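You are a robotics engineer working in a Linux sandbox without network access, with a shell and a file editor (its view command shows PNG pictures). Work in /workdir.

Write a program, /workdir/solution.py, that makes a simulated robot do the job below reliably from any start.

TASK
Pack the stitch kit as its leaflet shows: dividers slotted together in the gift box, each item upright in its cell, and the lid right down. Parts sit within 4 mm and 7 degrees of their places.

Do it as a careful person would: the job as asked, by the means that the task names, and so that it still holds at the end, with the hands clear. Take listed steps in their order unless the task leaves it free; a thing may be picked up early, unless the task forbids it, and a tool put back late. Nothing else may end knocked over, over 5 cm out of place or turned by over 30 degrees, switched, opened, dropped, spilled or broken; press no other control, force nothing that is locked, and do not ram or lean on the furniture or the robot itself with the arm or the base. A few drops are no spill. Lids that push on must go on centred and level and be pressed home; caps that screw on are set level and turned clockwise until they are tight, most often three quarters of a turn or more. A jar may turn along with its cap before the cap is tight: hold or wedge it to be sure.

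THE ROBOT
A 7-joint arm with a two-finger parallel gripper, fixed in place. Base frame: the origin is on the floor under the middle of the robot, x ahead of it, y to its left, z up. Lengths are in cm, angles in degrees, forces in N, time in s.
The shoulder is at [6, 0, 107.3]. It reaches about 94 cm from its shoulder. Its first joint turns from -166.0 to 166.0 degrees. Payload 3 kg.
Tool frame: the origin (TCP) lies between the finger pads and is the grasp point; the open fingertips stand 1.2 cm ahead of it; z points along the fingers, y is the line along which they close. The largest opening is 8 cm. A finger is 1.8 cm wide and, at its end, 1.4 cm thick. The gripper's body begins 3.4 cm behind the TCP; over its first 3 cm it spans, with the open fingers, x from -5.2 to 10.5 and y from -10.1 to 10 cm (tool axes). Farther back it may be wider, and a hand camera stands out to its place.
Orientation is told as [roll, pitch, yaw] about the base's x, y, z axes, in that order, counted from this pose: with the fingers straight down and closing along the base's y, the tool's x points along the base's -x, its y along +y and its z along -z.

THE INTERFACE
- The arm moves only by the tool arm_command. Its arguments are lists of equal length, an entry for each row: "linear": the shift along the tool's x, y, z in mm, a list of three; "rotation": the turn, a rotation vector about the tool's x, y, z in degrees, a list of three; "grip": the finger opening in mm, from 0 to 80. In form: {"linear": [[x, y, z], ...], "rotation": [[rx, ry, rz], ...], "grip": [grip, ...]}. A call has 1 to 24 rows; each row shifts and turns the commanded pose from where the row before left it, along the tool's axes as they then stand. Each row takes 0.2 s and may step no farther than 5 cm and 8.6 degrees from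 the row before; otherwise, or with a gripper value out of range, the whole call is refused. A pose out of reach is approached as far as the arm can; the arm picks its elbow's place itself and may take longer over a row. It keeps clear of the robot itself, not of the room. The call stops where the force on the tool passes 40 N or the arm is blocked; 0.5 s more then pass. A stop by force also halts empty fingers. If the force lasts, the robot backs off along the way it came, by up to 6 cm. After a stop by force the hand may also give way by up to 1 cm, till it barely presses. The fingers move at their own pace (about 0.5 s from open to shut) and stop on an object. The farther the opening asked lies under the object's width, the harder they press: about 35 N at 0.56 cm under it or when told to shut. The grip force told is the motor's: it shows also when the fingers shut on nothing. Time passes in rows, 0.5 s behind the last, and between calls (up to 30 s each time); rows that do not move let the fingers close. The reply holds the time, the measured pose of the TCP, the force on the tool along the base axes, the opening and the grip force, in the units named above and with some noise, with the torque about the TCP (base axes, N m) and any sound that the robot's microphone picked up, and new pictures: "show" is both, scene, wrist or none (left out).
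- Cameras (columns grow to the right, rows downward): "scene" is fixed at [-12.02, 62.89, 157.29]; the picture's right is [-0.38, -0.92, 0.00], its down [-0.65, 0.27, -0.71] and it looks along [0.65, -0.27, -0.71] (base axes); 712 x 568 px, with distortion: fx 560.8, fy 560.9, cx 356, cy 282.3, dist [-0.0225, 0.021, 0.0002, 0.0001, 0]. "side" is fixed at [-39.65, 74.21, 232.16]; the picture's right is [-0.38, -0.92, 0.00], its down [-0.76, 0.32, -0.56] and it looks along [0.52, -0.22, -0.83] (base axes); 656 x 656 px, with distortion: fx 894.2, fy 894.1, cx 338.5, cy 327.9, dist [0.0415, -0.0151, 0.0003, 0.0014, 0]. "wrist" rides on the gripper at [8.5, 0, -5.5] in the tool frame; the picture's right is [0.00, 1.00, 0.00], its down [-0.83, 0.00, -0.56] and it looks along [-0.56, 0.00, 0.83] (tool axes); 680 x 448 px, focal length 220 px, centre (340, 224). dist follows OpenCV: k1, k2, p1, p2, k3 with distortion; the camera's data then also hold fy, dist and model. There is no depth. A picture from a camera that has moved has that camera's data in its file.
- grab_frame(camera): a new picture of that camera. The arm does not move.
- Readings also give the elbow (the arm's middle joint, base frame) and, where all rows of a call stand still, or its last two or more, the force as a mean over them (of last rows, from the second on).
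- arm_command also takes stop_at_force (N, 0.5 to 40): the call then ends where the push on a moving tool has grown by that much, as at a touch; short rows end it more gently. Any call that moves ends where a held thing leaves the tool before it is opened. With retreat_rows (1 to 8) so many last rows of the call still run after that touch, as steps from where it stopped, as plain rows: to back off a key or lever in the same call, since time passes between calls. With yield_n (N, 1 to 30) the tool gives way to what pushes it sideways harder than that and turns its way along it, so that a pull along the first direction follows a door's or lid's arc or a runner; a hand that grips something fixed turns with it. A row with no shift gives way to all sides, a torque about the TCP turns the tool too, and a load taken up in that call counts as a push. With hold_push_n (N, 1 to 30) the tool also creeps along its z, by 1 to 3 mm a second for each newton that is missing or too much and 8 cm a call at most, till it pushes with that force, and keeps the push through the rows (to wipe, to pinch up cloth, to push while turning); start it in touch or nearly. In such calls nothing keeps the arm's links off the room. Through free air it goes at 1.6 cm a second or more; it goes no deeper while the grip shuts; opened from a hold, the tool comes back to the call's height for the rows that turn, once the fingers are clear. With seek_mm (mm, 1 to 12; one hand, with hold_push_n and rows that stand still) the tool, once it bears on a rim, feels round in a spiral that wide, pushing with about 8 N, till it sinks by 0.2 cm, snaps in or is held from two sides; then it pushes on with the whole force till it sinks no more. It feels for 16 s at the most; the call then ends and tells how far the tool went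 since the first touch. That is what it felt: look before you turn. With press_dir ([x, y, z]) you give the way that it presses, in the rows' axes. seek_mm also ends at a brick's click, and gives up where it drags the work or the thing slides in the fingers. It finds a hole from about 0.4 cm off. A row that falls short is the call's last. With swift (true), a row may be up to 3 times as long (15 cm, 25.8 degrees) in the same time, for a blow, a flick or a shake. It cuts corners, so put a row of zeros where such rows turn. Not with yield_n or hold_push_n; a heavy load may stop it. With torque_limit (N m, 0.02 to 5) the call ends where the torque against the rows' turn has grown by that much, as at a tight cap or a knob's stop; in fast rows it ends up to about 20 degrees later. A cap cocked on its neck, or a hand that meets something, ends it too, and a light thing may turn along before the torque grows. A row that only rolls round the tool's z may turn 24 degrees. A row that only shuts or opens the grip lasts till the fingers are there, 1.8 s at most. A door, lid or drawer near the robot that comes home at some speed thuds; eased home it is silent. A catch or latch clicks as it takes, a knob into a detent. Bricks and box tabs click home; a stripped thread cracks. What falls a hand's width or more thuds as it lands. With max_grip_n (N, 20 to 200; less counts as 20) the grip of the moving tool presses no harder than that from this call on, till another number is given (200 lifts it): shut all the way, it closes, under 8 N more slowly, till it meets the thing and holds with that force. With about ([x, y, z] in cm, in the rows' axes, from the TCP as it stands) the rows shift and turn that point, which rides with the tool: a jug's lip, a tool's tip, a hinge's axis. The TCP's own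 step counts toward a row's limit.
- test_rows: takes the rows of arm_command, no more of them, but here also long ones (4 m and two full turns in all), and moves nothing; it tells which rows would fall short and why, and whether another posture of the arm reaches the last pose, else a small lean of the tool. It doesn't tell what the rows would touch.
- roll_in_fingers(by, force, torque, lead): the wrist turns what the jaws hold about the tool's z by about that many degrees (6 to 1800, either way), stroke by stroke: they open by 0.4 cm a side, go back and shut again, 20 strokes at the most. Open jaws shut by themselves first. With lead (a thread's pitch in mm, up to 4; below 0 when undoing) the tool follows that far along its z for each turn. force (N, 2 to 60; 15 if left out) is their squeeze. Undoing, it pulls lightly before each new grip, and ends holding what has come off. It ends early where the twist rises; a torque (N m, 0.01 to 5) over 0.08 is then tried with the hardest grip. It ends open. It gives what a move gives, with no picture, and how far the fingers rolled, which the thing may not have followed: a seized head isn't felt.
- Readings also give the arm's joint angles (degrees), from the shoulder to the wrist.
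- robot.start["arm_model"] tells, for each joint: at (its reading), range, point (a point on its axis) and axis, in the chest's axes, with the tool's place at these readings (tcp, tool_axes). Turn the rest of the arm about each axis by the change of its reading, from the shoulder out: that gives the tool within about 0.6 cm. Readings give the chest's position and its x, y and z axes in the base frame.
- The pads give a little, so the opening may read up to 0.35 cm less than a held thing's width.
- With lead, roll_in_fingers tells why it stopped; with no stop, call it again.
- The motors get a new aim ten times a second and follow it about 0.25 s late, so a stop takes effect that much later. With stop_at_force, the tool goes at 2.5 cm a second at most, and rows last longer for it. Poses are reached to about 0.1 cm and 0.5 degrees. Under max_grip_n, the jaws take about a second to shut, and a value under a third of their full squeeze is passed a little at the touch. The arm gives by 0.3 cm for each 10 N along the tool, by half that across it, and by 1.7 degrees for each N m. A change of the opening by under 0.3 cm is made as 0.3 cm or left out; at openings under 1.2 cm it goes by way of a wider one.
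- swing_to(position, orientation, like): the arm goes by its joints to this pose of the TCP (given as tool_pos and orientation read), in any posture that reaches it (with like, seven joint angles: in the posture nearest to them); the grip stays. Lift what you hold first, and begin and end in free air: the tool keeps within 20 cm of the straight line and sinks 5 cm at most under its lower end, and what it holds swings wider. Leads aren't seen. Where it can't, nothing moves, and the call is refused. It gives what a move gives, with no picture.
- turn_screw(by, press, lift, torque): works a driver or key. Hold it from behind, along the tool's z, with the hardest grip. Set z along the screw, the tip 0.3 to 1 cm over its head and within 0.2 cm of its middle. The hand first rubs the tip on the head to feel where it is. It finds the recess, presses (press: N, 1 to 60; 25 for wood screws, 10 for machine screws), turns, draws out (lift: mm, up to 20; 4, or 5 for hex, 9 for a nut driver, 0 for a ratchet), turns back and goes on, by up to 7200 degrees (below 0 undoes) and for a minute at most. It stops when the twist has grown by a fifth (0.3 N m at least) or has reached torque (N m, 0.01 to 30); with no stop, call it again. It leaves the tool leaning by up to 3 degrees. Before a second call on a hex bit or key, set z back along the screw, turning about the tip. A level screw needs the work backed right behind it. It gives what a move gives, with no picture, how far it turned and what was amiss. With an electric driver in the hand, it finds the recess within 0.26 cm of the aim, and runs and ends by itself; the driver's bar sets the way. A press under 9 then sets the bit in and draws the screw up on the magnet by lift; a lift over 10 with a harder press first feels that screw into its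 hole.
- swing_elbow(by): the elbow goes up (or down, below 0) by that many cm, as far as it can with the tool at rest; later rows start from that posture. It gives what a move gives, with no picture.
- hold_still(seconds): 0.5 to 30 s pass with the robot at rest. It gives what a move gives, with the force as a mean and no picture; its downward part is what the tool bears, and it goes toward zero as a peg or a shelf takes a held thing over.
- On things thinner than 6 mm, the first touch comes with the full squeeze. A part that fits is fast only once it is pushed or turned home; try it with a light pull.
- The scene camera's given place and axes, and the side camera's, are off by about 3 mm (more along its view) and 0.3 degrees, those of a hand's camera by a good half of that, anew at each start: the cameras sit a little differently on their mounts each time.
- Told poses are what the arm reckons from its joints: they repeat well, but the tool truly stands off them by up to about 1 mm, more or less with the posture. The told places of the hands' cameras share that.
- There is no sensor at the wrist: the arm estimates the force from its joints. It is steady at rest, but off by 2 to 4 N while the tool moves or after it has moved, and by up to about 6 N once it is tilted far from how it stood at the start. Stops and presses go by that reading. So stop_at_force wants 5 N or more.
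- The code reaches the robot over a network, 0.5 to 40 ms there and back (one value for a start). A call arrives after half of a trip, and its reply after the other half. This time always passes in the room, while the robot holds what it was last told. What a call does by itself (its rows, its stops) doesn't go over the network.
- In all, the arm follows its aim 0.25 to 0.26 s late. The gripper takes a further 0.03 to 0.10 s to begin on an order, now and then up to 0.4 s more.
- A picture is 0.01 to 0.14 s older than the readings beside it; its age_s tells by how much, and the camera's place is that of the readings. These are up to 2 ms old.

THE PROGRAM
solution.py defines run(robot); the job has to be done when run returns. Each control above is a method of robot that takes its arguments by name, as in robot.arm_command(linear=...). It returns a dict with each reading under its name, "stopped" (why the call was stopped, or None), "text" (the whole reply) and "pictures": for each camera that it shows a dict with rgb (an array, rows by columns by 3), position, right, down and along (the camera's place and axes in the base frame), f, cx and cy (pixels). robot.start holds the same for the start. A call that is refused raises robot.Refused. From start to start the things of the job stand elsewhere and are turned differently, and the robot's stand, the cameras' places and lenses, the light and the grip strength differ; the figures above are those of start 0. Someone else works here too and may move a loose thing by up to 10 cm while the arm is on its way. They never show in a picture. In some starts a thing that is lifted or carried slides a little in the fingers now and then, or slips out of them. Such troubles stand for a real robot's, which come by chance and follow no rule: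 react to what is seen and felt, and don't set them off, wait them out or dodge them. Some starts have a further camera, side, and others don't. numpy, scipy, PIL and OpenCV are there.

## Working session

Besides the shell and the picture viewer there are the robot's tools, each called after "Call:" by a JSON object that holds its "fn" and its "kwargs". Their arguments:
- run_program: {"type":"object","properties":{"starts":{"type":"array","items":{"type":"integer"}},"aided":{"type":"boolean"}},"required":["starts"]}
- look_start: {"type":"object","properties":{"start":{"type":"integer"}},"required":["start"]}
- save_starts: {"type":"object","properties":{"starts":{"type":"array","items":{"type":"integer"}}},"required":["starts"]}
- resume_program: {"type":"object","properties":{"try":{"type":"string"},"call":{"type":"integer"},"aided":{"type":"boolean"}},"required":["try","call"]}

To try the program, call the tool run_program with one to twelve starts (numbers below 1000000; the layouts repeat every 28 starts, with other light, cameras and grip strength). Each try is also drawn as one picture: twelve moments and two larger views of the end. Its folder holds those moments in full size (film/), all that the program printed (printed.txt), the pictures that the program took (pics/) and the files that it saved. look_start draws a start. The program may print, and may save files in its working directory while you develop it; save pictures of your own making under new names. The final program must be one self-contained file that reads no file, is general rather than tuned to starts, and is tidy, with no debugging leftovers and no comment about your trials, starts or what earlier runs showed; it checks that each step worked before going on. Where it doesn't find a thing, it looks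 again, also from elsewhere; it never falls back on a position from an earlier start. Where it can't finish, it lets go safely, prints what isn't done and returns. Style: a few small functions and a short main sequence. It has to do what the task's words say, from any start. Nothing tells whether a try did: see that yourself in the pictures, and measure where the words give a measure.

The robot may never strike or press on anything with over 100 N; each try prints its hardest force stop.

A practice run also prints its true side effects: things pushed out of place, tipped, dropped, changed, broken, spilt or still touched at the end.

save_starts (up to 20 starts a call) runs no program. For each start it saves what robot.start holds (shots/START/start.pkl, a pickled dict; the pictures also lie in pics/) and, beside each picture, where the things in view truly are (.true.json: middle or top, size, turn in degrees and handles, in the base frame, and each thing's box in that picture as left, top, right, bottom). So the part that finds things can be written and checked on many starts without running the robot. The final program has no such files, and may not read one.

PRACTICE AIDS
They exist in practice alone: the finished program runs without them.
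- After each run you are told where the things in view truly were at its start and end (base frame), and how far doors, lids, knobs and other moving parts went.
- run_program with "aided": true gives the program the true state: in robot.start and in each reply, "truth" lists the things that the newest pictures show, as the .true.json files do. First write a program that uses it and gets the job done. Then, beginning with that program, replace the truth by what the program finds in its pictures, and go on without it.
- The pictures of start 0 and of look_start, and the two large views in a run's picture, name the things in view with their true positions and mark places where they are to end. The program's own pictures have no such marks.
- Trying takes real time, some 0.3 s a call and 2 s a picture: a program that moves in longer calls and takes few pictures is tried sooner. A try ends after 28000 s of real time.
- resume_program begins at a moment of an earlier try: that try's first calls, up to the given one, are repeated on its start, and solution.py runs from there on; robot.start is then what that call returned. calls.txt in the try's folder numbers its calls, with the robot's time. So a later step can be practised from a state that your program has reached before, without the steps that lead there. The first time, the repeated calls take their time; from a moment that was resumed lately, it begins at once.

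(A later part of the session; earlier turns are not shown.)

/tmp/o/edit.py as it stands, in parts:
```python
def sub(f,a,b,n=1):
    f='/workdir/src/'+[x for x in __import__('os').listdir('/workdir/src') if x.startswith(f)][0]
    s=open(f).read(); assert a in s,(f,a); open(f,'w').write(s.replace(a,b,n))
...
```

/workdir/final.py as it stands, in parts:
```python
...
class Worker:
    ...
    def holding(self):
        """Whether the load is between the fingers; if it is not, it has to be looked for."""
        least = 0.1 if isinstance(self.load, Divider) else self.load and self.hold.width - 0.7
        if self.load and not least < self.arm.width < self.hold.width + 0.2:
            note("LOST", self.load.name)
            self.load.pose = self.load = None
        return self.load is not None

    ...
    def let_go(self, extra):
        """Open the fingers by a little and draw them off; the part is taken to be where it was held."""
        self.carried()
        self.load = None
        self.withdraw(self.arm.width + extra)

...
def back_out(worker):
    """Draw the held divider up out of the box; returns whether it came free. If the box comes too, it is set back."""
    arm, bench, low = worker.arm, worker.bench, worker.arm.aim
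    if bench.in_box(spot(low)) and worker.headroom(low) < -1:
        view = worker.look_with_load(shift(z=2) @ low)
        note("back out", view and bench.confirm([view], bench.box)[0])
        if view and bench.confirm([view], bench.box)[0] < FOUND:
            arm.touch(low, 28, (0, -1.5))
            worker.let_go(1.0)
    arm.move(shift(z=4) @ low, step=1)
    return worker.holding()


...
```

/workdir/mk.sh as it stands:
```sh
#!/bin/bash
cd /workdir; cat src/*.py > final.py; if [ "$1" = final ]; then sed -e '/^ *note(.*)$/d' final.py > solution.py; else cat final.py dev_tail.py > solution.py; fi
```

```bash
cd /workdir && cat src/60_moves.py
```

```text
# ---------------------------------------------------------------- looking, carrying and taking hold

# where the camera goes over the mat: x, y and its lean
SURVEY = [(-36, -3, 20), (-30, -13, 10), (-15, -3, 20), (2, -3, 20), (13, -11, 10), (25, -3, 20)]
PLAY = 0.8    # how much wider than a thing the fingers open
IN_FINGERS = np.array([0.3, 0.02, 0.3, 0.1, 4, 0.1])


class Hold(NamedTuple):
    """A way to take a part: the hand's pose in the part's frame, and the part's width there."""
    grip: np.ndarray
    width: float


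def grip_at(point, slant=0):
    """The hand in a part's frame: at a point, closing along y, its camera raised by a slant about y."""
    return shift(*point) @ turn(Y, slant) @ DOWN


def gauge_item(view, item, pose):
    """An item has slid in the fingers only if that fits the picture clearly better."""
    slid = refit([view], item, climb([view], item, pose[None], IN_FINGERS)[0], IN_FINGERS)
    return best([(fit([view], item, pose, IN_FINGERS / 6)[0], pose), slid], 1.4)[1]


def gauge_divider(view, divider, pose, held_at):
    """A divider may sit off along its length; held off its middle, its longer arm may have sagged about the pads."""
    if abs(held_at[0]) > 1:
        ridge, axis = Ridge(divider), -np.sign(held_at[0]) * Y
        starts = [pose @ shift(*held_at) @ turn(axis, angle) @ shift(*-held_at - 0.1 * Z) for angle in (0, 4, 8)]
        level = max(fit([view], ridge, start, (0.3, 0.05, 0.15, 0, 0.3, 0.5))[0] for start in (pose, starts[0]))
        score, sagged = best(fit([view], ridge, start, (0.2, 0.05, 0.3, 0, 4, 0.5)) for start in starts)
        sunk = local(sagged, spot(pose @ shift(*held_at)))[2] - held_at[2]
        if score > max(0.7, 1.06 * level) and -0.1 < sunk < 0.25 and rotation_vector(inv(pose) @ sagged) @ axis > 2.5:
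            return sagged
    return best([(FOUND, pose), fit([view], divider, pose, (0.3, 0.05, 0.05, 0, 0.5, 0.5), [9])])[1]


def gauge_lid(view, lid, pose):
    """The lid may have tipped any way in the fingers."""
    starts = pose @ np.array([turn(axis, angle) for axis in (X, Y) for angle in (0, -4, 4)])
    starts[3] = climb([view], lid, pose[None], ASKEW)[0]
    fits = [fit([view], lid, start, ASKEW / 2, wide) for start in starts for wide in ((), (24, 16, 12, 9))]
    return best([(FOUND, pose), *fits])[1]


class Worker:
    """The arm at the bench. load is the part in the fingers, and hold how it is held."""

    def __init__(self, robot):
        self.arm, self.bench = Arm(robot), Bench()
        self.load = self.hold = self.taken_from = None
        self.blocked = []

    def room(self, hands, opening, *but, reach=EASY_REACH):
        """For each hand pose, its least distance from the things; far below zero if it is out of reach or blocked."""
        room, usable = np.full(len(hands), -99.0), in_reach(hands, reach)
        for blocked in self.blocked[-3:]:
            usable &= (norm(spot(hands - blocked), axis=1) > 0.4) | (np.abs(hands[:, :3, 1] @ blocked[:3, 1]) < 0.95)
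        points, radii = hand_points(min(opening, 8))
        points = np.concatenate([apply(hands[usable], points), wrist_of(hands[usable])[:, None]], axis=1)
        room[usable] = (self.bench.clearance(points, self.load, *but) - [*radii, WRIST_RADIUS]).min(1)
        return room

    def first_free(self, hands, opening, margin, *but):
        """The index of the first of some hand poses that leaves a margin, or None."""
        for first in range(0, len(hands), 40):
            free = self.room(hands[first:first + 40], opening, *but) > margin
            if free.any():
                return first + free.argmax()
        return None

    def headroom(self, hand):
        """How high a hand pose keeps the hand and its load above the box."""
        points, radii = hand_points(self.arm.grip)
        lowest = min(apply(hand, points)[:, 2] - radii)
        for hull in self.load.hulls() if self.load else ():
            lowest = min(lowest, *apply(hand @ inv(self.hold.grip), hull)[:, 2])
        return lowest - self.bench.box.pose[2, 3]

    def raised(self, hand):
        """The hand at carrying height, which is greater with a long load, as that may tip in the fingers."""
        margin = 5 if isinstance(self.load, (Divider, Lid)) else 1.5
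        return shift(z=max(0, margin - self.headroom(hand))) @ hand

    def route(self, goal):
        """Poses that lead to a goal: clear of the leaflet, and with an item round the box rather than over it."""
        def cost(route):
            hands = np.array([hand for a, b in zip(route, route[1:]) for hand in path_between(a, b, 2)])
            room = self.room(hands[::2], self.arm.grip)
            over_box = self.bench.in_box(spot(hands), 2).sum() * isinstance(self.load, Item)
            return len(hands) + 6 * over_box - 100 * room[room > -99].min(initial=1) + 5 * (room == -99).sum()

        start, end, box = self.raised(self.arm.aim), self.raised(goal), self.bench.box.pose
        dip = 1.2 - min(self.headroom(hand) for hand in path_between(start, end, 50))
        start, end = shift(z=max(dip, 0)) @ np.array([start, end])
        first, last = local(box, spot(start))[0], local(box, spot(end))[0]
        ways = [[], [(first, -18)], [(last, -18)], [(first, -18), (last, -18)]]
        if isinstance(self.load, Item):
            ways += [[*corner, (last, y)] for x in (-14, 14) for y in (-9, 9)
                     for corner in ([], [(x, y)], [(x, -y), (x, y)])]
        routes = [[start, *(shift(*(box @ (x, y, 0, 1) - end[:, 3])[:2]) @ end for x, y in way), end] for way in ways]
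        return min(routes, key=cost) + [goal]

    def look(self, hand):
        view = self.arm.look(*self.route(hand), grip=None if self.load else 8)
        return view.without([self.carried()] if self.holding() else [])

    def look_down(self, point, height, lean=0):
        """A picture of a point from above, or from as near there as the hand can get."""
        ahead, inward = heading(self.bench.box.pose[:3, 1]), unit((SHOULDER - point) * (1, 1, 0))
        turns = np.array([turn(Z, ahead + yaw) @ turn(Y, lean - less) @ DOWN @ shift(*-spot(CAMERA_MOUNT))
                          for less in (0, 15, 30) for yaw in (0, 45, -45, 90, -80, 135, 170)])
        hands = placed(point + height * Z + np.outer((2, 5, 8, 13, 20), inward), turns)
        right, down, along = apply(inv(hands @ CAMERA_MOUNT), point[None])[:, 0].T
        hands = hands[np.argsort(np.hypot(right, down + 0.2 * along) > 0.6 * along, kind="stable")]
        index = self.first_free(hands, 8, 1)
        if index is None:
            raise Unfinished("the camera cannot be brought over the bench")
        return self.look(hands[index])

    def survey_views(self, aside=(0, 0)):
        """Pictures of the whole bench."""
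        bench = self.bench
        frame = bench.box.pose if bench.mat.pose is None else bench.mat.pose @ shift(z=Box.height)
        return [self.look_down(spot(frame @ shift(x, y) @ shift(*aside)), 23, lean) for x, y, lean in SURVEY]

    def look_for(self, part):
        """Survey the bench, from other places each time, till a part is found; take in what else has moved."""
        bench = self.bench
        if len(bench.packed) == 1:    # alone, the long divider is easily knocked over
            bench.packed.clear()
        for aside in ((4, -3), (-5, -6), (0, 4)):
            views = self.survey_views(aside)
            seen = bench.follow(views, bench.box)
            bench.survey(views, [other for other in bench.parts if other not in (*bench.packed, self.load)])
            if part.pose is not None and (seen or part is not bench.box):
                return
        raise Unfinished(f"the {part.name} cannot be found")

    def measure(self, part, plan):
        """Look at a part from where it will be taken, till it is where it was thought to be.

        Returns the plan's hold, or None if the plan has none for the part as it lies.
        """
        for _ in range(6):
            if part.pose is None:
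                self.look_for(part)
            before, hold = part.pose, plan(self, part)
            views = [self.look(backed(part.pose @ hold.grip, 6))] if hold else []
            score, pose = self.bench.confirm(views, part) if views else (0, before)
            if score < 0.9 * SURE or norm(spot(pose - before)) > 0.3:
                views.append(self.look_down(spot(before), 14))
            if not (self.bench.follow(views, part) or len(views) > 1 and self.bench.follow(views[1:], part)):
                part.pose = None
            elif norm(spot(part.pose - before)) < 0.8:
                return plan(self, part)
        raise Unfinished(f"the {part.name} cannot be seen well")

    def take(self, part, plan):
        """Take a part in the way that a plan gives and lift it, or else draw it clear; returns whether it is held."""
        arm, hold = self.arm, self.measure(part, plan)
        if hold is None:
            self.draw_clear(part, plan)
            return False
        hand, opening = part.pose @ hold.grip, hold.width + PLAY
        near = norm(spot(backed(hand, 6) - arm.aim)) < 1.5 and norm(rotation_vector(inv(hand) @ arm.aim)) < 12
        arm.move(*([] if near else self.route(backed(hand, 6))), backed(hand, 4.5), grip=opening, rest=2)
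        short = arm.touch(hand, 10)
        note("take", part.name, short, pv(hold.grip @ DOWN), pv(hand))
        if short < 0.35:
            return self.lift(part, hold)
        self.blocked.append(hand)
        self.withdraw(opening)
        return False

    def pressing_hand(self, part, point, way):
        """The room and the pose of the hand whose shut fingertips best slide a part by a point of its top."""
        slants = np.repeat((0, -15, 15, 28, 38, 48), 8)
        hands = np.array([shift(*point) @ turn(Z, heading(self.bench.box.pose[:3, 1]) + yaw)
                          @ grip_at((0, 0, 0), slant) @ shift(0.9 * np.sign(slant), 0, -TIP)
                          for slant, yaw in zip(slants, itertools.cycle((0, 90, 180, 270, 30, -30, 150, 210)))])
        rooms = np.minimum(*(self.room(shift(*offset) @ hands, 0, part, reach=FULL_REACH) for offset in (0 * way, way)))
        index = np.argmax(np.minimum(rooms, 0.4) - np.abs(slants) / 15)
        return rooms[index], hands[index]

    def slide(self, hand, way):
        """Press the shut fingertips down from a hand pose, and go some way with what is under them."""
        arm, press = self.arm, dict(hold_push_n=7, press_dir=(-hand[2, :3]).tolist())
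        arm.move(*self.route(shift(z=3) @ hand), grip=0, rest=2)
        if arm.touch(shift(z=-0.3) @ hand, 6) < 0.6:
            arm.move(rest=3, **press)
            arm.trim(shift(*way) @ arm.pose, 0.15, **press)
            note("slid", way, arm.reply["ft_force"], arm.reply["tool_pos"], pv(hand @ DOWN))
        arm.trim(shift(z=4) @ arm.pose)

    def draw_clear(self, part, plan):
        """Draw a part that lies too far off, or too close to something, to where a plan has a hold for it."""
        pose, body, mat = part.pose, part.body() + 0.2 * Z, self.bench.mat
        own = [part, mat] if mat.inset(spot(pose)) > 0 else [part]
        for length, yaw in itertools.product((2, 3.5, 5, 7), (90, -90, 0, 180, 45, -45, 135, -135)):
            way, part.pose = length * turn(Z, heading(pose[:3, 0]) + yaw)[:3, 0], pose
            room, hand = self.pressing_hand(part, part.crest(way), way)
            part.pose = shift(*way) @ pose
            if room > 0 and self.bench.clearance(body + np.linspace(0.3 * way, way, 6)[:, None], *own).min() > 0:
                if plan(self, part):
                    self.slide(hand, way)
                    return
        part.pose = None

    def lift(self, part, hold):
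        """Shut the fingers on a part and lift it; returns whether they hold it."""
        arm, pose = self.arm, part.pose
        arm.set_grip(0)
        miss = inv(pose @ hold.grip) @ arm.pose
        miss = shift(miss[0, 3], 0, miss[2, 3]) @ turn(Y, rotation_vector(miss)[1])
        self.load, self.hold, self.taken_from, self.blocked = part, Hold(hold.grip @ miss, hold.width), pose, []
        note("closed", self.arm.width)
        if not self.holding():
            part.pose = pose
            self.withdraw(hold.width + PLAY)
            return False
        arm.move(shift(z=3.5) @ arm.aim, step=1.2)
        return self.holding()

    def withdraw(self, opening):
        """Open the fingers and draw them off."""
        self.arm.set_grip(opening)
        self.arm.move(backed(self.arm.aim, 3), step=1)

    def holding(self):
        """Whether the load is between the fingers; if it is not, it has to be looked for."""
        least = 0.1 if isinstance(self.load, Divider) else self.load and self.hold.width - 0.7
        if self.load and not least < self.arm.width < self.hold.width + 0.2:
            note("LOST", self.load.name)
            self.load.pose = self.load = None
        return self.load is not None

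    def carried(self):
        self.load.pose = self.arm.pose @ inv(self.hold.grip)
        return self.load

    def gauge(self, view):
        """Measure how the load sits in the fingers."""
        part, pose = self.load, self.carried().pose
        if isinstance(part, Item):
            pose = gauge_item(view, part, pose)
        elif isinstance(part, Divider):
            pose = gauge_divider(view, part, pose, spot(self.hold.grip))
        else:
            pose = gauge_lid(view, part, pose)
        note("held", part.name, pv(inv(part.pose) @ pose), "SLID" if norm(rotation_vector(inv(part.pose) @ pose)) > 2 else "")
        self.hold = Hold(inv(pose) @ self.arm.pose, self.hold.width)

    def look_with_load(self, *goals):
        """A picture at the last of some hand poses, without the load; None if the load has slipped out."""
        view = self.arm.look(*goals)
        if not self.holding():
            return None
        self.gauge(view)
        return view.without([self.carried()])

    def box_unmoved(self, view, slack):
        """Measure the box in a picture; returns whether it is where it was thought to be."""
        box, before = self.bench.box, self.bench.box.pose
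        seen = view is not None and self.bench.follow([view], box)
        return seen and norm(apply(box.pose - before, corners(*np.outer((10, 3, 0), (-1, 1)))), axis=1).max() < slack

    def bring(self, place):
        """Carry the load to the hand pose by the box that place gives; returns whether it is still held."""
        for attempt in range(6):
            if attempt in (2, 4):
                self.look_for(self.bench.box)
            if self.box_unmoved(self.look_with_load(*self.route(place())), 0.7) or not self.load:
                return self.load is not None
        raise Unfinished("the box cannot be seen well")

    def let_go(self, extra):
        """Open the fingers by a little and draw them off; the part is taken to be where it was held."""
        self.carried()
        self.load = None
        self.withdraw(self.arm.width + extra)

    def put_down(self, poses=np.zeros((0, 4, 4))):
        """Set the load down at the first of some poses that leaves the hand room, or else where it came from.

        Returns whether it got to one of the poses.
        """
        index = self.first_free(poses @ self.hold.grip, self.hold.width + 1.5, 0.3, self.bench.mat)
        pose = self.taken_from if index is None else poses[index]
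        if self.look_with_load(*self.route(shift(z=3) @ pose @ self.hold.grip)) is None:
            return False
        self.arm.touch(pose @ self.hold.grip, 6, (1.3, -0.2))
        note("put down", self.load.name, index, pv(pose))
        self.let_go(1.2)
        return index is not None
```

```bash
cd /workdir && cat src/50_arm.py && cat edit.py && ls runs | tail -20
```

```text
# ---------------------------------------------------------------- the arm

DOWN = turn(Y, 180)
CAMERA_MOUNT = shift(8.5, 0, -5.5) @ turn(Y, -34.22) @ turn(Z, 90)
TIP = 1.2    # the fingertips stand this far ahead of the TCP
FINGER_HULLS = [corners((-0.9, 0.9), (0, 1.4), (-0.55, 1.0)),
                np.vstack([corners((-0.9, 0.9), (0.8, 1.4), [-0.55]), corners((-1.05, 1.05), (1.0, 2.65), [-2.3])]),
                corners((-1.05, 1.05), (0, 2.65), (-3.5, -2.3))]
PALM_HULL = corners((-2, 2), (-10.2, 10.2), (-5, -3.4))
FINGER = np.vstack([corners(span(-0.9, 0.9, 0.3), span(0, 1.4, 0.28), [TIP]),
                    *(corners(span(-x, x, 0.6), (y - 1.4, y), [z]) for x, y, z in (
                        (0.9, 1.4, 0.6), (0.9, 1.4, 0), (0.9, 1.4, -0.55), (0.95, 1.7, -1), (1, 2, -1.4),
                        (1, 2.3, -1.85), (1.05, 2.65, -2.3), (1.05, 2.65, -3)))])
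# the rest of the hand as balls: x, y, z and radius
BALLS = np.vstack([np.insert(points, 3, radius, axis=1) for points, radius in (
    (corners((-1.2, 1.2), span(-9.4, 9.4, 1.2), [-4.4]), 1.1), (corners([0], span(-7.5, 7.5, 2.5), [-7.5]), 3.2),
    (corners((-4.6, -3), span(-3, 3, 1.5), [-4.7]), 0.8), (corners((6, 8, 9.8), (-1.6, 0, 1.6), [-4.8]), 0.8),
    (corners([10], (-1, 1), [-6.5]), 1.5), (corners([0], [0], span(-27, -11, 4)), 5.8))])
WRIST_RADIUS = 7
EASY_REACH, FULL_REACH = 70.7, 71.85    # from the shoulder to the wrist


def hand_points(opening):
    """The hand as balls in the tool frame: their middles and radii."""
    finger = FINGER + opening / 2 * Y
    middles = np.vstack([finger, finger * (1, -1, 1), BALLS[:, :3]])
    return middles, np.concatenate([np.zeros(2 * len(finger)), BALLS[:, 3]])


def hand_pose(point, yaw, lean=(0, 0, 0)):
    """The tool pointing down with the camera looking along yaw, then leant by a rotation vector."""
    return shift(*point) @ turn(lean) @ turn(Z, yaw) @ DOWN


def yaw_and_lean(pose):
    """The inverse of hand_pose, with the yaw in the range over which the wrist turns."""
    lean = swing(-Z, pose[:3, 2])
    middle = heading(spot(pose) - SHOULDER) + 45
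    yaw = heading((inv(lean) @ pose @ DOWN)[:3, 0])
    return (yaw - middle + 180) % 360 - 180 + middle, rotation_vector(lean)


def wrist_of(poses):
    """Where the wrist joint is: behind the tool, and beside its axis towards the shoulder."""
    axis = poses[..., :3, 2]
    behind = spot(poses) - 20.7 * axis
    inward = SHOULDER - behind
    return behind + 8.8 * unit(inward - (inward * axis).sum(-1, keepdims=True) * axis)


def in_reach(poses, reach=EASY_REACH):
    """Whether the arm need not stretch too far, nor turn its last joint to the end."""
    axis, across = poses[..., :3, 2], poses[..., :3, 0]
    looking = across[..., 2:] * axis / (axis[..., 2:] - 1.001) - across
    twist = (heading(looking.T) - heading((wrist_of(poses) - SHOULDER).T) - 45 + 180) % 360 - 180
    return (norm(wrist_of(poses) - SHOULDER, axis=-1) < reach) & (np.abs(twist) < 138) & (axis[..., 2] < -0.4)


def path_between(start, goal, step):
    """Poses from start to goal, near enough to each other for one row each."""
    a, b = (np.hstack([spot(pose), *yaw_and_lean(pose)]) for pose in (start, goal))
    count = int(max(norm((b - a)[:3]) / step, (abs(b[3] - a[3]) + norm((b - a)[4:])) / 8.2)) + 1
    return [hand_pose(p[:3], p[3], p[4:]) for p in np.linspace(a, b, count + 1)[1:]]


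def backed(hand, distance):
    """The hand drawn back upward, along its pads."""
    return shift(*distance * unit(Z - hand[2, 1] * hand[:3, 1])) @ hand


class Arm:
    """Moves the tool to poses in the base frame and takes calibrated wrist pictures."""

    def __init__(self, robot):
        self.robot, self.grip, self.mount, self.gains = robot, 8.0, CAMERA_MOUNT, None
        self.read(robot.start)
        self.aim = self.pose
        self.bias = spot(self.pose - told_camera(robot.start["pictures"]["wrist"]) @ inv(CAMERA_MOUNT))

    def read(self, reply):
        self.reply, self.width = reply, reply["gripper_width"]
        self.pose = shift(*reply["tool_pos"])
        self.pose[:3, :3] = Rotation.from_euler("xyz", reply["orientation"], degrees=True).as_matrix() @ DOWN[:3, :3]

    def move(self, *goals, grip=None, step=4.5, rest=0, show="none", **options):
        """Go through the goals; returns whether the last was reached without a stop."""
        self.grip = self.grip if grip is None else float(np.clip(grip, 0, 8))
        poses = [self.aim]
        for goal in goals:
            poses += path_between(poses[-1], goal, step)
        rows = [inv(a) @ b for a, b in zip(poses, poses[1:])] + [np.eye(4)] * rest
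        for first in range(0, len(rows), 24):
            chunk = rows[first:first + 24]
            self.read(self.robot.arm_command(
                linear=[(10 * spot(row)).tolist() for row in chunk],
                rotation=[rotation_vector(row).tolist() for row in chunk], grip=[10 * self.grip] * len(chunk),
                show=show if first + 24 >= len(rows) else "none", **options))
            if self.reply["stopped"] or any(key.startswith("out of reach") for key in self.reply):
                self.aim = self.pose
                return False
        arrived = not rest or norm(spot(self.pose - poses[-1])) < 0.6
        self.aim = poses[-1] if arrived else self.pose
        return arrived

        self.move(grip=opening, rest=3)

    def trim(self, goal, step=1.0, **options):
        """Go to a goal nearby, making up for half of what the tool stands off its aim; the rest is passing friction."""
        off = inv(self.aim) @ self.pose
        self.aim = self.aim @ shift(*spot(off) / 2) @ turn(rotation_vector(off), 0.5)
        return self.move(goal, step=step, rest=2, **options)

    def touch(self, goal, force=8, heights=(0,), step=0.4):
        """Go slowly to some heights over a goal in turn and stop at a touch; returns how far the tool is above it."""
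        for height in heights:
            if not self.trim(shift(z=height) @ goal, step, stop_at_force=force):
                break
        return self.pose[2, 3] - goal[2, 3]

    def look(self, *goals, grip=None):
        """Go through the goals, come to rest and take a wrist picture."""
        self.move(*goals, grip=grip, rest=2, show="wrist")
        if "wrist" not in (self.reply.get("pictures") or {}):
            self.move(rest=1, show="wrist")
        picture = self.reply["pictures"]["wrist"]
        self.pose = shift(*self.bias) @ told_camera(picture) @ inv(CAMERA_MOUNT)
        view = View(picture, self.pose @ self.mount, self.gains)
        fingers = [(hull + self.width / 2 * Y) * (1, side, 1) for hull in FINGER_HULLS for side in (-1, 1)]
        for hull in [PALM_HULL, *fingers]:
            view.free[view.covered(apply(self.pose, hull), 4)] = 0
        return view

    def calibrate(self):
        """Find how the camera sits on the hand from where the open pads show; returns whether they showed well."""
        self.move(grip=8, rest=3, show="wrist")
        view = View(self.reply["pictures"]["wrist"], CAMERA_MOUNT)
        pads, slack = Pads(self.width), (0.3, 0.3, 0.3, 0.1, 0.1, 0.15)
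        rough = best(fit([view], pads, shift(*start), slack, (12, 9)) for start in corners(*[(0, -0.6, 0.6)] * 3))[1]
        score, seen_at = fit([view], pads, rough, slack)
        note("calibrated", score, pv(seen_at))
        self.mount = inv(seen_at) @ CAMERA_MOUNT
        return score > 0.85
def sub(f,a,b,n=1):
    f='/workdir/src/'+[x for x in __import__('os').listdir('/workdir/src') if x.startswith(f)][0]
    s=open(f).read(); assert a in s,(f,a); open(f,'w').write(s.replace(a,b,n))
def between(f,a,b,new):
    f='/workdir/src/'+[x for x in __import__('os').listdir('/workdir/src') if x.startswith(f)][0]
    s=open(f).read(); i=s.index(a); j=s.index(b,i) if b else len(s); open(f,'w').write(s[:i]+new+s[j:])
050_start151
050_start152
050_start153
050_start154
051_start146
052_start146
052_start155
052_start156
052_start158
052_start159
052_start160
052_start161
052_start162
052_start163
052_start164
052_start165
052_start166
053_start156
054_start156
055_start156
```

```bash
cd /workdir && cat src/40_bench.py && cat meas.py && head -c 1500 m50.txt && cat wt2.py && cat fin.py
```

```text
# ---------------------------------------------------------------- where the things are

FOUND, SURE = 0.27, 0.5    # the scores from which a thing counts as seen, and as surely seen
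# how far a pose may be off, along and about a part's own axes
ON_GROUND = np.array([0.5, 0.5, 0.02, 0, 0, 2.5])
UPRIGHT = np.array([0.4, 0.4, 0.02, 0, 0, 0])
LYING = np.array([0.05, 0.4, 0.4, 12, 0, 0])
FLAT = np.array([0.4, 0.03, 0.4, 0, 4, 0])
ASKEW = np.array([0.4, 0.4, 0.4, 8, 8, 4])


class Unfinished(Exception):
    """A step of the job cannot be done."""


class Bench:
    """The things on the table, as last seen."""

    def __init__(self):
        self.box, self.lid, self.mat, self.leaflet = Box(), Lid(), Mat(), Leaflet()
        self.dividers, self.items = kit_dividers(), kit_items()
        self.parts = [self.lid, *self.dividers, *self.items]
        self.stands, self.packed = [], []

    def things(self, *but):
        things = [self.mat, self.leaflet, self.box, *self.stands, *self.parts]
        return [thing for thing in things if thing.pose is not None and thing not in but]

    def clearance(self, points, *but):
        """The distance of each point from the nearest thing."""
        return np.min([thing.distance(points) for thing in self.things(*but)], axis=0)

    def seat(self, part):
        return self.box.pose @ part.seat

    def update(self, part, pose):
        """Take a part to be at a pose, or at one that is alike and nearer to how it was.

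        A spool first seen lying has toppled off the mat, top first. What is packed goes along with the box.
        """
        before = part.pose
        if before is None:
            nearest_side = min((side for side, _ in self.mat.sides()), key=lambda side: local(side, spot(pose))[1])
            before = nearest_side @ turn(X, 90)
        poses, axis = pose @ part.alike, 2 if isinstance(part, Item) else 0
        part.pose = poses[np.argmax(poses[:, :3, axis] @ before[:3, axis] + 2 * poses[:, 2, 2])]
        if isinstance(part, Item):
            yaw = heading(part.pose[:3, 2] + 1e-4 * self.box.pose[:3, 1])
            part.pose = shift(*spot(pose)) @ turn(Z, yaw) @ turn(Y, tilt_of(part.pose))
        for inside in self.packed if part is self.box else ():
            inside.pose = part.pose @ inv(before) @ inside.pose

    def in_box(self, points, margin=0):
        return (np.abs(local(self.box.pose, points)[..., :2]) - margin < Box.outer).all(-1)

    def ground(self, points):
        """The points, brought down to the table, the mat or the floor of the box."""
        height = self.mat.pose[2, 3] - Mat.thickness * (self.mat.inset(points) < 0)
        return np.column_stack([points[:, :2], np.where(self.in_box(points), self.box.pose[2, 3] - Box.depth, height)])

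    def grid(self, spacing, margin=0):
        """Points on the ground over the mat and a margin round it."""
        along, across = (span(-half, half, spacing) for half in self.mat.half + margin)
        return self.ground(apply(self.mat.pose, corners(along, across, [0])))

    def spot_box(self, views, around, reach, heights):
        """Search round a point for the box, before the height of the table is known."""
        across = span(-reach, reach, 2.5)
        points = around + corners(across, across, heights)
        points = points[(norm(points - SHOULDER, axis=1) < 95) & (points[:, 0] > -20)]
        score, pose = search(views, self.box, placed(points, yaws(15)), (1, 1, 1, 0, 0, 5))
        if score > FOUND:
            self.box.pose = pose if pose[:3, 1] @ (spot(pose) - SHOULDER) > 0 else pose @ turn(Z, 180)
        return score > FOUND

    def spot_furniture(self, views):
        """Find the mat under the box, and the leaflet behind it."""
        slants = np.array([turn(Z, yaw) for yaw in range(-30, 31, 5)])
        poses = self.box.pose @ placed(corners(span(-12, 12, 1.5), span(-12, 12, 1.5), [-Box.height]), slants[2:-2])
        score, self.mat.pose = search(views, self.mat, poses, (0.6, 0.6, 0, 0, 0, 1.2))
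        note("mat", score)
        if score < 0.15:
            raise Unfinished("the mat cannot be seen")
        poses = self.mat.pose @ placed(corners(span(-30, 30, 1.5), span(17, 38, 1), [-Mat.thickness]), slants)
        poses = poses[[likeness(views, self.leaflet, poses).argmax()]]
        self.leaflet.pose = climb(views, self.leaflet, poses, (1, 0.7, 0, 0, 0, 3))[0]

    def rough_poses(self, views, part):
        """The ways in which a part may rest, the commonest first: poses at which its colour shows, and their slack."""
        square, level = turn(Z, heading(self.mat.pose[:3, 0])), self.mat.pose[2, 3]

        def showing(colour, points, height, turns):
            return placed(coloured(views, colour, points + height * Z)[:40000 // len(turns)], square @ turns)

        if part is self.box:
            yield placed(self.grid(1.5, -2) * (1, 1, 0) + (level + Box.height) * Z, square @ yaws(12)), 1.6 * ON_GROUND
        elif part is self.lid:
            for height, tilt in ((0, 0), (-0.1, 0), (4, 0), (2.5, 25), (2, 10)):
                turns = yaws(10, 360 if tilt else 180) @ turn(X, tilt)
                yield (showing("ribbon", self.grid(1, 4) * (1, 1, 0), level + Lid.height + height, turns),
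                       ASKEW if height else ON_GROUND)
        elif isinstance(part, Divider):
            yield showing("brown", self.grid(0.5), 1.5, yaws(15)), ON_GROUND
            yield showing("brown", self.grid(1, 6), 0.15, yaws(15) @ turn(X, 90)), FLAT
            turns = np.vstack([yaws(15) @ turn(Y, pitch) @ turn(X, roll)
                               for pitch in (-22, 0, 22) for roll in (-45, 0, 45, 90)])
            layers = np.vstack([self.grid(1.2, 4) + height * Z for height in range(6)])
            yield showing("brown", layers, 0.5, turns), ASKEW
        else:
            band = dict(part.skin)[part.colour][:, 0, 2].mean()
            yield showing(part.colour, self.grid(0.5, 9), part.half_height + band, shift(z=-band)[None]), UPRIGHT
            lying = turn(Y, part.lying)
            yield showing(part.colour, self.grid(0.7, 9), part.resting(part.lying)[2, 3], yaws(30, 360) @ lying), LYING
            leaning = turn(Z, -90) @ part.resting(28)[None]
            yield np.vstack([side @ placed(corners(span(-half, half, 0.5), (-0.4, -0.9), [-Mat.thickness]), leaning)
                             for side, half in self.mat.sides()]), ASKEW
            in_box = self.grid(0.8)[self.in_box(self.grid(0.8))]
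            for height, tilt in ((2.8, 30), (4.4, 10), (4.4, 90)):
                yield showing(part.colour, in_box, height, yaws(45, 360) @ turn(Y, tilt)), ASKEW

    def find(self, views, part, tries=4):
        """Search for a part in all the ways in which it may rest, round its last place if it has one.

        Returns the score and the pose.
        """
        found, others = (0.0, None), [other for other in self.things(part) if type(other) is type(part)]
        views = self.apart(views, part)
        if isinstance(part, Divider):
            views = [view.without(others, wholly=True) for view in views]
        for poses, slack in self.rough_poses(views, part):
            odds = 0.85 if slack is ASKEW else 1
            if found[0] > 0.7 * odds:
                break
            near = poses if part.pose is None else poses[norm(spot(poses - part.pose), axis=1) < 16]
            score, pose = search(views, part, near, slack, others, tries)
            found = best([found, (odds * score, pose)])
        return found

    def slack(self, part):
        """In which ways a part's pose can be off, as it rests."""
        sunk = apply(part.pose, part.hulls()[0])[:, 2].min() - self.ground(spot(part.pose)[None])[0, 2]
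        if part is self.box or abs(sunk) < 0.25 and tilt_of(part.pose) < 0.5:
            return UPRIGHT if isinstance(part, Item) else ON_GROUND
        if abs(sunk) < 0.25 and abs(tilt_of(part.pose) - part.lying) < 0.5:
            return LYING if isinstance(part, Item) else FLAT
        return ASKEW

    def apart(self, views, part):
        """The pictures without the other things; the walls of the box stay as the background of a divider in it."""
        walled = isinstance(part, Divider) and part.pose is not None and self.in_box(spot(part.pose))
        others = self.things(part, self.mat, self.box if walled else None)
        if part is self.box:
            others = [other for other in others if other is self.lid]
        return [view.without(others) for view in views]

    def confirm(self, views, part):
        """The score and the pose of a part near where it was."""
        return refit(self.apart(views, part), part, part.pose, self.slack(part))

    def follow(self, views, part):
        """Measure a part again, where it was or wherever it has gone; returns whether it was seen."""
        score, pose = self.confirm(views, part)
        note("follow", part.name, score, pv(inv(part.pose) @ pose))
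        if score < SURE or part is self.box or tilt_of(pose) > 0.5:
            score, pose = best([(score, pose), self.find(views, part)], 1.15)
            note("   then", score, pv(inv(part.pose) @ pose))
        seen = score > (FOUND if norm(spot(pose - part.pose)) < 3 else 1.4 * FOUND)
        if seen:
            self.update(part, pose)
        return seen

    def survey(self, views, parts):
        """Search for those of some parts that are not where they were; one that is not seen has no pose."""
        for part in parts:
            if part.pose is not None:
                score, pose = self.confirm(views, part)
                part.pose = pose if score > SURE else None
        for least, tries in ((SURE, 4), (FOUND, 16)):
            for part in sorted(parts, key=lambda part: part.colour == "steel"):
                score, pose = self.find(views, part, tries) if part.pose is None else (0, None)
                if score > least:
                    note("found", part.name, score, local(self.box.pose, spot(pose)), tilt_of(pose))
                    self.update(part, pose)
import sys,numpy as np
names='red yellow green blue purple black bead thimble tape pin'.split()
cells=np.array([(-2,1),(-1,1),(0,1),(1,1),(2,1),(2,-1),(-2,-1),(0,-1),(1,-1),(-1,-1)])*(4.3,2.75)
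for l in open(sys.argv[1]):
    a,b,c=[np.array(x.split(),float) for x in l.split('|')]
    D=b.reshape(-1,2)-a[1:3]; I=c.reshape(-1,2)-a[1:3]
    ax=np.linalg.svd(D-D.mean(0))[2][0]; yaw=np.clip(np.degrees(np.arctan(ax[1]/ax[0])),a[3]-.5,a[3]+.5)
    t=np.radians(yaw); R=np.array([[np.cos(t),-np.sin(t)],[np.sin(t),np.cos(t)]])
    d=D@R; d[1:]=d[1:][np.argsort(d[1:,0])]; d[1:,0]-=(-6.45,-2.15,2.15,6.45)
    e=I@R-cells; n=np.linalg.norm(e,axis=1); o=np.argsort(-n)[:3]
    print(int(a[0]),f'dividers worst {10*np.linalg.norm(d,axis=1).max():.1f} mm; items',[(names[i],round(10*n[i],1)) for i in o],'mean',np.round(10*e.mean(0),1))
143 52.5 45.8 -45 | 52.6 45.8 57.0 41.2 48.0 50.3 51.0 47.4 54.1 44.3 | 48.5 53.9 51.4 50.8 54.5 47.8 57.4 44.8 60.6 41.7 56.7 37.7 44.5 50.1 50.6 43.9 53.6 40.8 47.5 46.9
144 63.0 28.1 -45 | 63.0 28.1 67.5 23.5 58.4 32.6 61.4 29.6 64.5 26.6 | 58.9 36.2 61.9 33.0 64.9 29.9 68.0 27.0 71.0 24.0 67.2 20.0 55.0 32.3 61.0 26.2 64.0 23.0 58.0 29.2
145 55.9 42.3 -45 | 55.9 42.3 51.3 46.8 60.5 37.8 54.4 43.8 57.5 40.8 | 51.8 50.4 54.8 47.2 57.8 44.3 61.0 41.3 64.0 38.2 60.0 34.2 47.9 46.5 54.0 40.4 57.0 37.3 50.8 43.4
147 63.2 42.2 -46 | 63.3 42.2 58.8 46.8 67.8 37.6 64.8 40.6 61.8 43.8 | 59.3 50.3 62.2 47.2 65.2 44.1 68.2 40.9 71.2 37.9 67.2 34.1 55.3 46.5 61.1 40.2 64.3 37.3 58.2 43.4
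148 49.1 42.2 -45 | 49.1 42.2 44.5 46.7 53.7 37.7 47.6 43.6 50.6 40.7 | 45.1 50.1 48.0 47.2 51.1 44.0 54.1 41.0 57.1 38.1 53.3 34.0 41.1 46.3 47.2 40.2 50.2 37.2 44.0 43.2
149 52.3 46.3 -45 | 52.4 46.2 53.9 44.7 56.9 41.6 50.8 47.7 47.8 50.7 | 48.1 54.2 51.2 51.2 54.3 48.2 57.3 45.2 60.4 42.2 56.6 38.3 44.4 50.4 50.3 44.3 53.4 41.3 47.3 47.1
150 59.9 38.7 -45 | 59.9 38.7 55.4 43.3 61.5 37.2 58.5 40.3 64.6 34.1 | 55.8 46.8 58.8 43.7 61.9 40.6 64.9 37.5 67.9 34.6 64.1 30.6 51.9 42.9 58.0 36.6 61.0 33.6 54.9 39.8
151 63.3 35.3 -45 | 63.3 35.3 64.8 33.8 58.7 39.9 61.8 36.8 67.8 30.8 | 59.2 43.5 62.3 40.2 65.3 37.3 68.3 34.2 71.4 31.3 67.4 27.3 55.4 39.6 61.4 33.4 64.4 30.4 58.2 36.4
152 66.8 38.5 -45 | 66.8 38.5 62.3 43.2 71.4 33.9 65.3 40.1 68.4 37.0 | 62.8 46.6 65.8 43.5 68.8 40.5 71.8 37.4 74.9 34.3 70"""white tin offset, measured against the rim of the box in the last open-box picture"""
import sys, glob, json, numpy as np, cv2
import importlib.util
spec=importlib.util.spec_from_file_location('S','/workdir/solution.py'); S=importlib.util.module_from_spec(spec); spec.loader.exec_module(S)
T={int(l.split()[0]):[np.array(x.split(),float) for x in l.split('|')] for l in open(sys.argv[2])}
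for d in sorted(glob.glob(f'runs/{sys.argv[1]}_*')):
    n=int(d.split('start')[1])
    F=sorted(glob.glob(d+'/pics/*_wrist.png'),key=lambda f:int(f.split('/')[-1].split('_')[0]))
    J={f:json.load(open(f[:-3]+'json')) for f in F}
    a=T[n][0]; t=np.radians(a[3]); R=np.array([[np.cos(t),-np.sin(t)],[np.sin(t),np.cos(t)]])
    seat=a[1:3]+R@(-4.3,-2.75)
    f=[f for f in F if np.linalg.norm(np.array(J[f]['position'][:2])-seat)<2.8 and 90.5<J[f]['position'][2]<93][-1]
    print(f[-13:-10],'of',F[-1][-13:-10],end=' ')
    pic=dict(J[f],rgb=cv2.imread(f)[...,::-1]); v=S.View(pic)
    a,b,c=T[n]; box=S.Box(); 
    res=[S.fit([v],box,S.shift(a[1],a[2],z)@S.turn(S.Z,a[3]),(.5,.5,.5,.5,.5,1.5),(12,9)) for z in (75.3,75.6,75.9,76.2,79.5,80,80.5,81)]
    s,P=max(res,key=lambda r:r[0])
    cam=np.linalg.inv(P)@v.camera
    def disc(colour,cell,z,r):
        cen=np.array([4.3*cell[0],2.75*cell[1],z]); g=np.mgrid[-1.8:1.8:.02,-1.8:1.8:.02].reshape(2,-1).T
        pts=cen+np.insert(g,2,0,axis=1); w=S.sample(v.colour(colour),v.project(S.apply(P,pts)))>.5
        m=np.zeros(2)
        for _ in range(8):
            k=w&(np.linalg.norm(g-m,axis=1)<r); m=g[k].mean(0) if k.any() else m*np.nan
        return 10*m,np.sqrt(k.sum()*.0004/np.pi)
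    wt,r=disc('yellow',(-1,-1),-.8,1.5)
    t=np.radians(a[3]); R=np.array([[np.cos(t),-np.sin(t)],[np.sin(t),np.cos(t)]]); I=(c.reshape(-1,2)-a[1:3])@R
    out=''
    for name,cell,i in (('red',(-2,1),0),('green',(0,1),2),('blue',(1,1),3)):
        m,_=disc(name,cell,-.4,1.15); out+=f' {name} {np.round(m,1)} true {np.round(10*(I[i]-np.multiply(cell,(4.3,2.75))),1)}'
    print(n,f'fit {s:.2f} z {P[2,3]:.2f} white tin {np.round(wt,1)} = {np.linalg.norm(wt):.1f} mm r {r:.2f} | pin true {np.round(10*(I[9]-(-4.3,-2.75)),1)} |',out)
"""fin.py PREFIX: last true places against the seats (aided logs)"""
import geo,sys,glob,os,numpy as np
from solution import *
np.set_printoptions(precision=2,suppress=True,linewidth=160)
for d in sorted(sum([[os.path.basename(x) for x in glob.glob(f'runs/{a}*')] for a in sys.argv[1:]],[])):
    L=geo.runlog(d); last={}
    for i,(n,k,r) in enumerate(L):
        T=r.get('truth') or []; bx=[x for x in T if 'box' in x['name']]
        if not bx: continue
        B=shift(*bx[0]['centre'])@turn(Z,bx[0]['yaw'])@shift(z=2.3)
        for x in T:
            l=local(B,np.array(x['centre']))
            last[x['name']+(str(int(round((l[0]+6.45)/4.3))) if 'short' in x['name'] else '')]=(l,x['tilt'],(x['yaw']-bx[0]['yaw']+45)%90-45,i)
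    E=[]
    for p in kit_dividers()+kit_items():
        nm=p.name+(str(int(round((p.seat[0,3]+6.45)/4.3))) if 'short' in p.name else '')
        k=[k for k in last if all(w in k for w in nm.split())]
        if not k: continue
        l,t,y,i=last[k[0]]; E.append((norm(l-spot(p.seat)),nm,min(t,180-t),abs(y) if 'div' in nm else 0))
    E.sort(reverse=True)
    print(d,len(E),'parts; worst',[(round(float(e[0]),2),e[1]) for e in E[:3]],'tilt',max(e[2] for e in E),'yaw',max(e[3] for e in E))
```

```bash
cd /workdir && export OMP_NUM_THREADS=1 OPENBLAS_NUM_THREADS=1 && cat x_p.py && diff -r src old/src_052 && python - <<'E'
from edit import *
sub('70','''        worker.let_go(1.0)
    elif worker.holding() and back_out(worker):''','''        worker.let_go(1.0 if bench.packed else 0.32)    # alone, the long divider would tip into a wide gap
    elif worker.holding() and back_out(worker):''')
sub('60','itertools.product((2, 3.5, 5, 7), (90, -90, 0, 180, 45, -45, 135, -135))','itertools.product((2, 3.5, 5, 7, 1.2), (90, -90, 0, 180, 45, -45, 135, -135))')
E
./mk.sh; awk 'length>120' src/*.py | grep -v "note("; cat runs/052_start156/calls.txt | sed -n 15,45p
```

```text
def run(robot):
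    def rep(s, r):
        T = {t['name']: (t['centre'], t.get('yaw')) for t in r.get('truth') or [] if 'long' in t['name'] or 'teal gift' in t['name']}
        print(s, *(r[k] for k in ('tool_pos','orientation','gripper_width','finger_force','ft_force')), (r['stopped'] or '')[:30], T)
    rep('start', robot.start)
    def go(s, g, n=3, z=0):
        rep(s, robot.arm_command(linear=[[0,0,z]]*n, rotation=[[0,0,0]]*n, grip=[g]*n, show="wrist"))
    w = robot.start['gripper_width']*10
    go('open', w+3.2); go('up', w+3.2, 4, -7.5); go('wait', 12)
15 65.8 s arm_command
16 70.2 s arm_command
17 72.2 s arm_command
18 73.9 s arm_command
19 76.2 s arm_command
20 77.5 s arm_command
21 78.8 s arm_command
22 79.9 s arm_command
23 81.0 s arm_command
24 84.8 s arm_command
25 87.7 s arm_command
26 93.1 s arm_command
27 97.0 s arm_command
28 99.6 s arm_command
29 100.7 s arm_command
30 104.4 s arm_command
31 106.3 s arm_command
32 108.3 s arm_command
33 111.2 s arm_command
34 117.0 s arm_command
35 126.5 s arm_command
36 128.6 s arm_command
37 130.8 s arm_command
38 133.1 s arm_command
39 135.1 s arm_command
40 137.4 s arm_command
41 163.7 s arm_command
42 166.7 s arm_command
43 172.2 s arm_command
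44 179.8 s arm_command
45 181.8 s arm_command
```

Call:
{"fn": "resume_program", "kwargs": {"try": "052_start156", "call": 23}}

```text
start 156: the program crashed; ended at 81 s after 0 calls; force stops 0; side effects: none; picture: runs/056_start156/film.png
truly, at the start (base frame, cm): teal gift box middle [49.2, 42.1, 77.2], turned -45.0 degrees; long divider middle [39.6, 32.5, 76.4], turned -45.0 degrees; short divider middle [55.2, 23.3, 76.4], turned 45.0 degrees; short divider middle [58.8, 19.6, 76.4], turned 45.0 degrees; short divider middle [62.5, 16.0, 76.4], turned 45.0 degrees; short divider middle [66.2, 12.3, 76.4], turned 45.0 degrees; red thread spool middle [15.8, 50.1, 76.8], turned -98.0 degrees; yellow thread spool middle [32.8, 33.7, 76.8], turned -35.0 degrees; green thread spool middle [26.5, 55.2, 76.8], turned -22.0 degrees; blue thread spool middle [37.8, 42.5, 76.8], turned -117.0 degrees; purple thread spool middle [25.5, 42.7, 76.8], turned -147.0 degrees; black thread spool middle [19.7, 68.4, 76.8], turned -58.0 degrees; pink bead pot middle [50.6, 29.3, 76.7], turned -107.0 degrees; brass thimble middle [47.5, 32.9, 76.0], turned 52.0 degrees; orange tape measure middle [9.9, 58.1, 75.7], turned 54.0 degrees; silver pin tin middle [13.9, 63.2, 75.7], turned -108.0 degrees
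truly, at the end (base frame, cm): teal gift box middle [49.2, 42.0, 77.2], turned -45.0 degrees; long divider middle [50.4, 43.2, 75.4], turned -45.0 degrees; short divider middle [55.2, 23.3, 76.4], turned 45.0 degrees; short divider middle [58.8, 19.6, 76.4], turned 45.0 degrees; short divider middle [62.5, 16.0, 76.4], turned 45.0 degrees; short divider middle [66.2, 12.3, 76.4], turned 45.0 degrees; red thread spool middle [15.8, 50.1, 76.8], turned -98.0 degrees; yellow thread spool middle [32.8, 33.7, 76.8], turned -35.0 degrees; green thread spool middle [26.5, 55.2, 76.8], turned -22.0 degrees; blue thread spool middle [37.8, 42.5, 76.8], turned -117.0 degrees; purple thread spool middle [25.5, 42.7, 76.8], turned -147.0 degrees; pink bead pot middle [50.6, 29.3, 76.7], turned -107.0 degrees; brass thimble middle [47.5, 32.9, 76.0], turned 52.0 degrees; orange tape measure middle [9.9, 58.1, 75.7], turned 54.0 degrees; silver pin tin middle [13.9, 63.2, 75.7], turned -108.0 degrees; gift box lid middle [72.8, 28.3, 76.7], turned -45.0 degrees
Traceback (most recent call last):
  File "solution.py", line 1737, in run
    try: _run(_L)
         ~~~~^^^^
  File "solution.py", line 1701, in run
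    worker = Worker(robot)
  File "solution.py", line 1017, in __init__
    self.arm, self.bench = Arm(robot), Bench()
                           ~~~^^^^^^^
  File "solution.py", line 899, in __init__
    self.bias = spot(self.pose - told_camera(robot.start["pictures"]["wrist"]) @ inv(CAMERA_MOUNT))
                                             ~~~~~~~~~~~~~~~~~~~~~~~^^^^^^^^^
KeyError: 'wrist'
```

```bash
cd /workdir && cat dev_tail.py xp.sh; cat x_flat.py; ls runs/052_start156/pics | head -60; cat runs/052_start156/notes.txt | sed -n 1,60p | cut -c1-200
```

```text
import pickle as _pk, builtins as _bi
_notes=[]
def note(*a):
    _notes.append(f"[{len(_L.log)-1}] "+" ".join(np.array2string(x,precision=2,suppress_small=True) if isinstance(x,np.ndarray) else f"{x:.2f}" if isinstance(x,(float,np.floating)) else str(x) for x in a))
class _Log:
    def __init__(s,robot):
        s._r=robot; s.start=robot.start; s.Refused=robot.Refused; s.log=[]; s._add('start',{},robot.start)
    def _add(s,n,k,r):
        d={a:b for a,b in r.items() if a!='pictures'}
        d['pictures']={c:{a:b for a,b in p.items() if a!='rgb'} for c,p in (r.get('pictures') or {}).items()}
        s.log.append((n,k,d))
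        if r.get('stopped'): _notes.append(f"[{len(s.log)-1}] STOP {r['stopped']} F={r.get('ft_force')} z={r.get('tool_pos')}")
        for a,b in r.items():
            if a.startswith('out of reach') or 'sound' in a or 'heard' in a: _notes.append(f"[{len(s.log)-1}] {a}: {b}")
    def __getattr__(s,n):
        def f(**k):
            r=getattr(s._r,n)(**k); s._add(n,k,r); return r
        return f
def pv(T): return np.r_[T[:3,3],rotation_vector(T)]
_run=run
def run(robot):
    global _L
    _L=_Log(robot)
    try: _run(_L)
    finally:
        _pk.dump(_L.log,open('log.pkl','wb')); open('notes.txt','w').write("\n".join(_notes)+"\n")
#!/bin/bash
# xp.sh file : solution.py = sources + experiment (which defines run) + logging
cd /workdir; cat src/*.py > final.py; cat final.py $1 dev_tail.py > solution.py

def run(robot):
    worker = Worker(robot); bench = worker.bench; arm = worker.arm
    look_round(worker)
    done = []
    def place(worker, d):
        if d not in done and d in bench.dividers[:2]:
            done.append(d); worker.take(d, divider_plan)
            at = bench.seat(d) if d is bench.dividers[0] else bench.box.pose @ shift(-16, 0, -3) @ turn(Z, 60)
            seats = at @ END_FOR_END @ shift(z=3.5) @ turn(X, 14) @ worker.hold.grip
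            arm.move(*worker.route(seats[in_reach(seats)][0]), rest=2); arm.set_grip(2.5); worker.holding()
            arm.move(shift(z=3) @ arm.aim)
        else: place_divider(worker, d)
    try: pack(worker, bench.dividers[:3], place, divider_seated); print("dividers ok")
    except Unfinished as t: print(t)
000_scene.json
000_scene.png
000_side.json
000_side.png
000_wrist.json
000_wrist.png
001_scene.json
001_scene.png
004_wrist.json
004_wrist.png
005_wrist.json
005_wrist.png
007_wrist.json
007_wrist.png
008_wrist.json
008_wrist.png
009_wrist.json
009_wrist.png
011_wrist.json
011_wrist.png
012_wrist.json
012_wrist.png
013_wrist.json
013_wrist.png
020_wrist.json
020_wrist.png
024_wrist.json
024_wrist.png
031_wrist.json
031_wrist.png
033_wrist.json
033_wrist.png
034_wrist.json
034_wrist.png
043_wrist.json
043_wrist.png
044_wrist.json
044_wrist.png
045_wrist.json
045_wrist.png
047_wrist.json
047_wrist.png
049_wrist.json
049_wrist.png
050_wrist.json
050_wrist.png
051_wrist.json
051_wrist.png
052_wrist.json
052_wrist.png
054_wrist.json
054_wrist.png
055_wrist.json
055_wrist.png
057_wrist.json
057_wrist.png
058_wrist.json
058_wrist.png
059_wrist.json
059_wrist.pngcat: runs/052_start156/notes.txt: No such file or directory
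```

Call:
{"fn": "resume_program", "kwargs": {"try": "052_start156", "call": 24}}

```text
start 156: the program ran to its end; ended at 508 s after 73 calls; force stops 0; side effects: none; picture: runs/057_start156/film.png
truly, at the start (base frame, cm): teal gift box middle [49.2, 42.1, 77.2], turned -45.0 degrees; long divider middle [39.6, 32.5, 76.4], turned -45.0 degrees; short divider middle [55.2, 23.3, 76.4], turned 45.0 degrees; short divider middle [58.8, 19.6, 76.4], turned 45.0 degrees; short divider middle [62.5, 16.0, 76.4], turned 45.0 degrees; short divider middle [66.2, 12.3, 76.4], turned 45.0 degrees; red thread spool middle [15.8, 50.1, 76.8], turned -98.0 degrees; yellow thread spool middle [32.8, 33.7, 76.8], turned -35.0 degrees; green thread spool middle [26.5, 55.2, 76.8], turned -22.0 degrees; blue thread spool middle [37.8, 42.5, 76.8], turned -117.0 degrees; purple thread spool middle [25.5, 42.7, 76.8], turned -147.0 degrees; black thread spool middle [19.7, 68.4, 76.8], turned -58.0 degrees; pink bead pot middle [50.6, 29.3, 76.7], turned -107.0 degrees; brass thimble middle [47.5, 32.9, 76.0], turned 52.0 degrees; orange tape measure middle [9.9, 58.1, 75.7], turned 54.0 degrees; silver pin tin middle [13.9, 63.2, 75.7], turned -108.0 degrees
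truly, at the end (base frame, cm): teal gift box middle [49.2, 42.0, 77.2], turned -45.0 degrees; long divider middle [50.4, 43.2, 75.4], turned -45.0 degrees; short divider middle [55.2, 23.3, 76.4], turned 45.0 degrees; short divider middle [58.8, 19.6, 76.4], turned 45.0 degrees; short divider middle [62.5, 16.0, 76.4], turned 45.0 degrees; short divider middle [66.2, 12.3, 76.4], turned 45.0 degrees; red thread spool middle [15.8, 50.1, 76.8], turned -98.0 degrees; yellow thread spool middle [32.8, 33.7, 76.8], turned -35.0 degrees; green thread spool middle [26.5, 55.2, 76.8], turned -22.0 degrees; blue thread spool middle [37.8, 42.5, 76.8], turned -117.0 degrees; purple thread spool middle [25.5, 42.7, 76.8], turned -147.0 degrees; pink bead pot middle [50.6, 29.3, 76.7], turned -107.0 degrees; brass thimble middle [47.5, 32.9, 76.0], turned 52.0 degrees; white beeswax tin middle [35.7, 55.1, 75.7], turned 62.0 degrees; gift box lid middle [72.8, 28.3, 76.7], turned -45.0 degrees; stitch kit board middle [48.1, 41.0, 74.9], turned -45.0 degrees
Not finished: the long divider does not go in. Not packed: lid, long divider, short divider, short divider, short divider, short divider, purple spool, blue spool, green spool, yellow spool, red spool, pin tin, tape measure, thimble, bead pot, black spool, white tin.
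```

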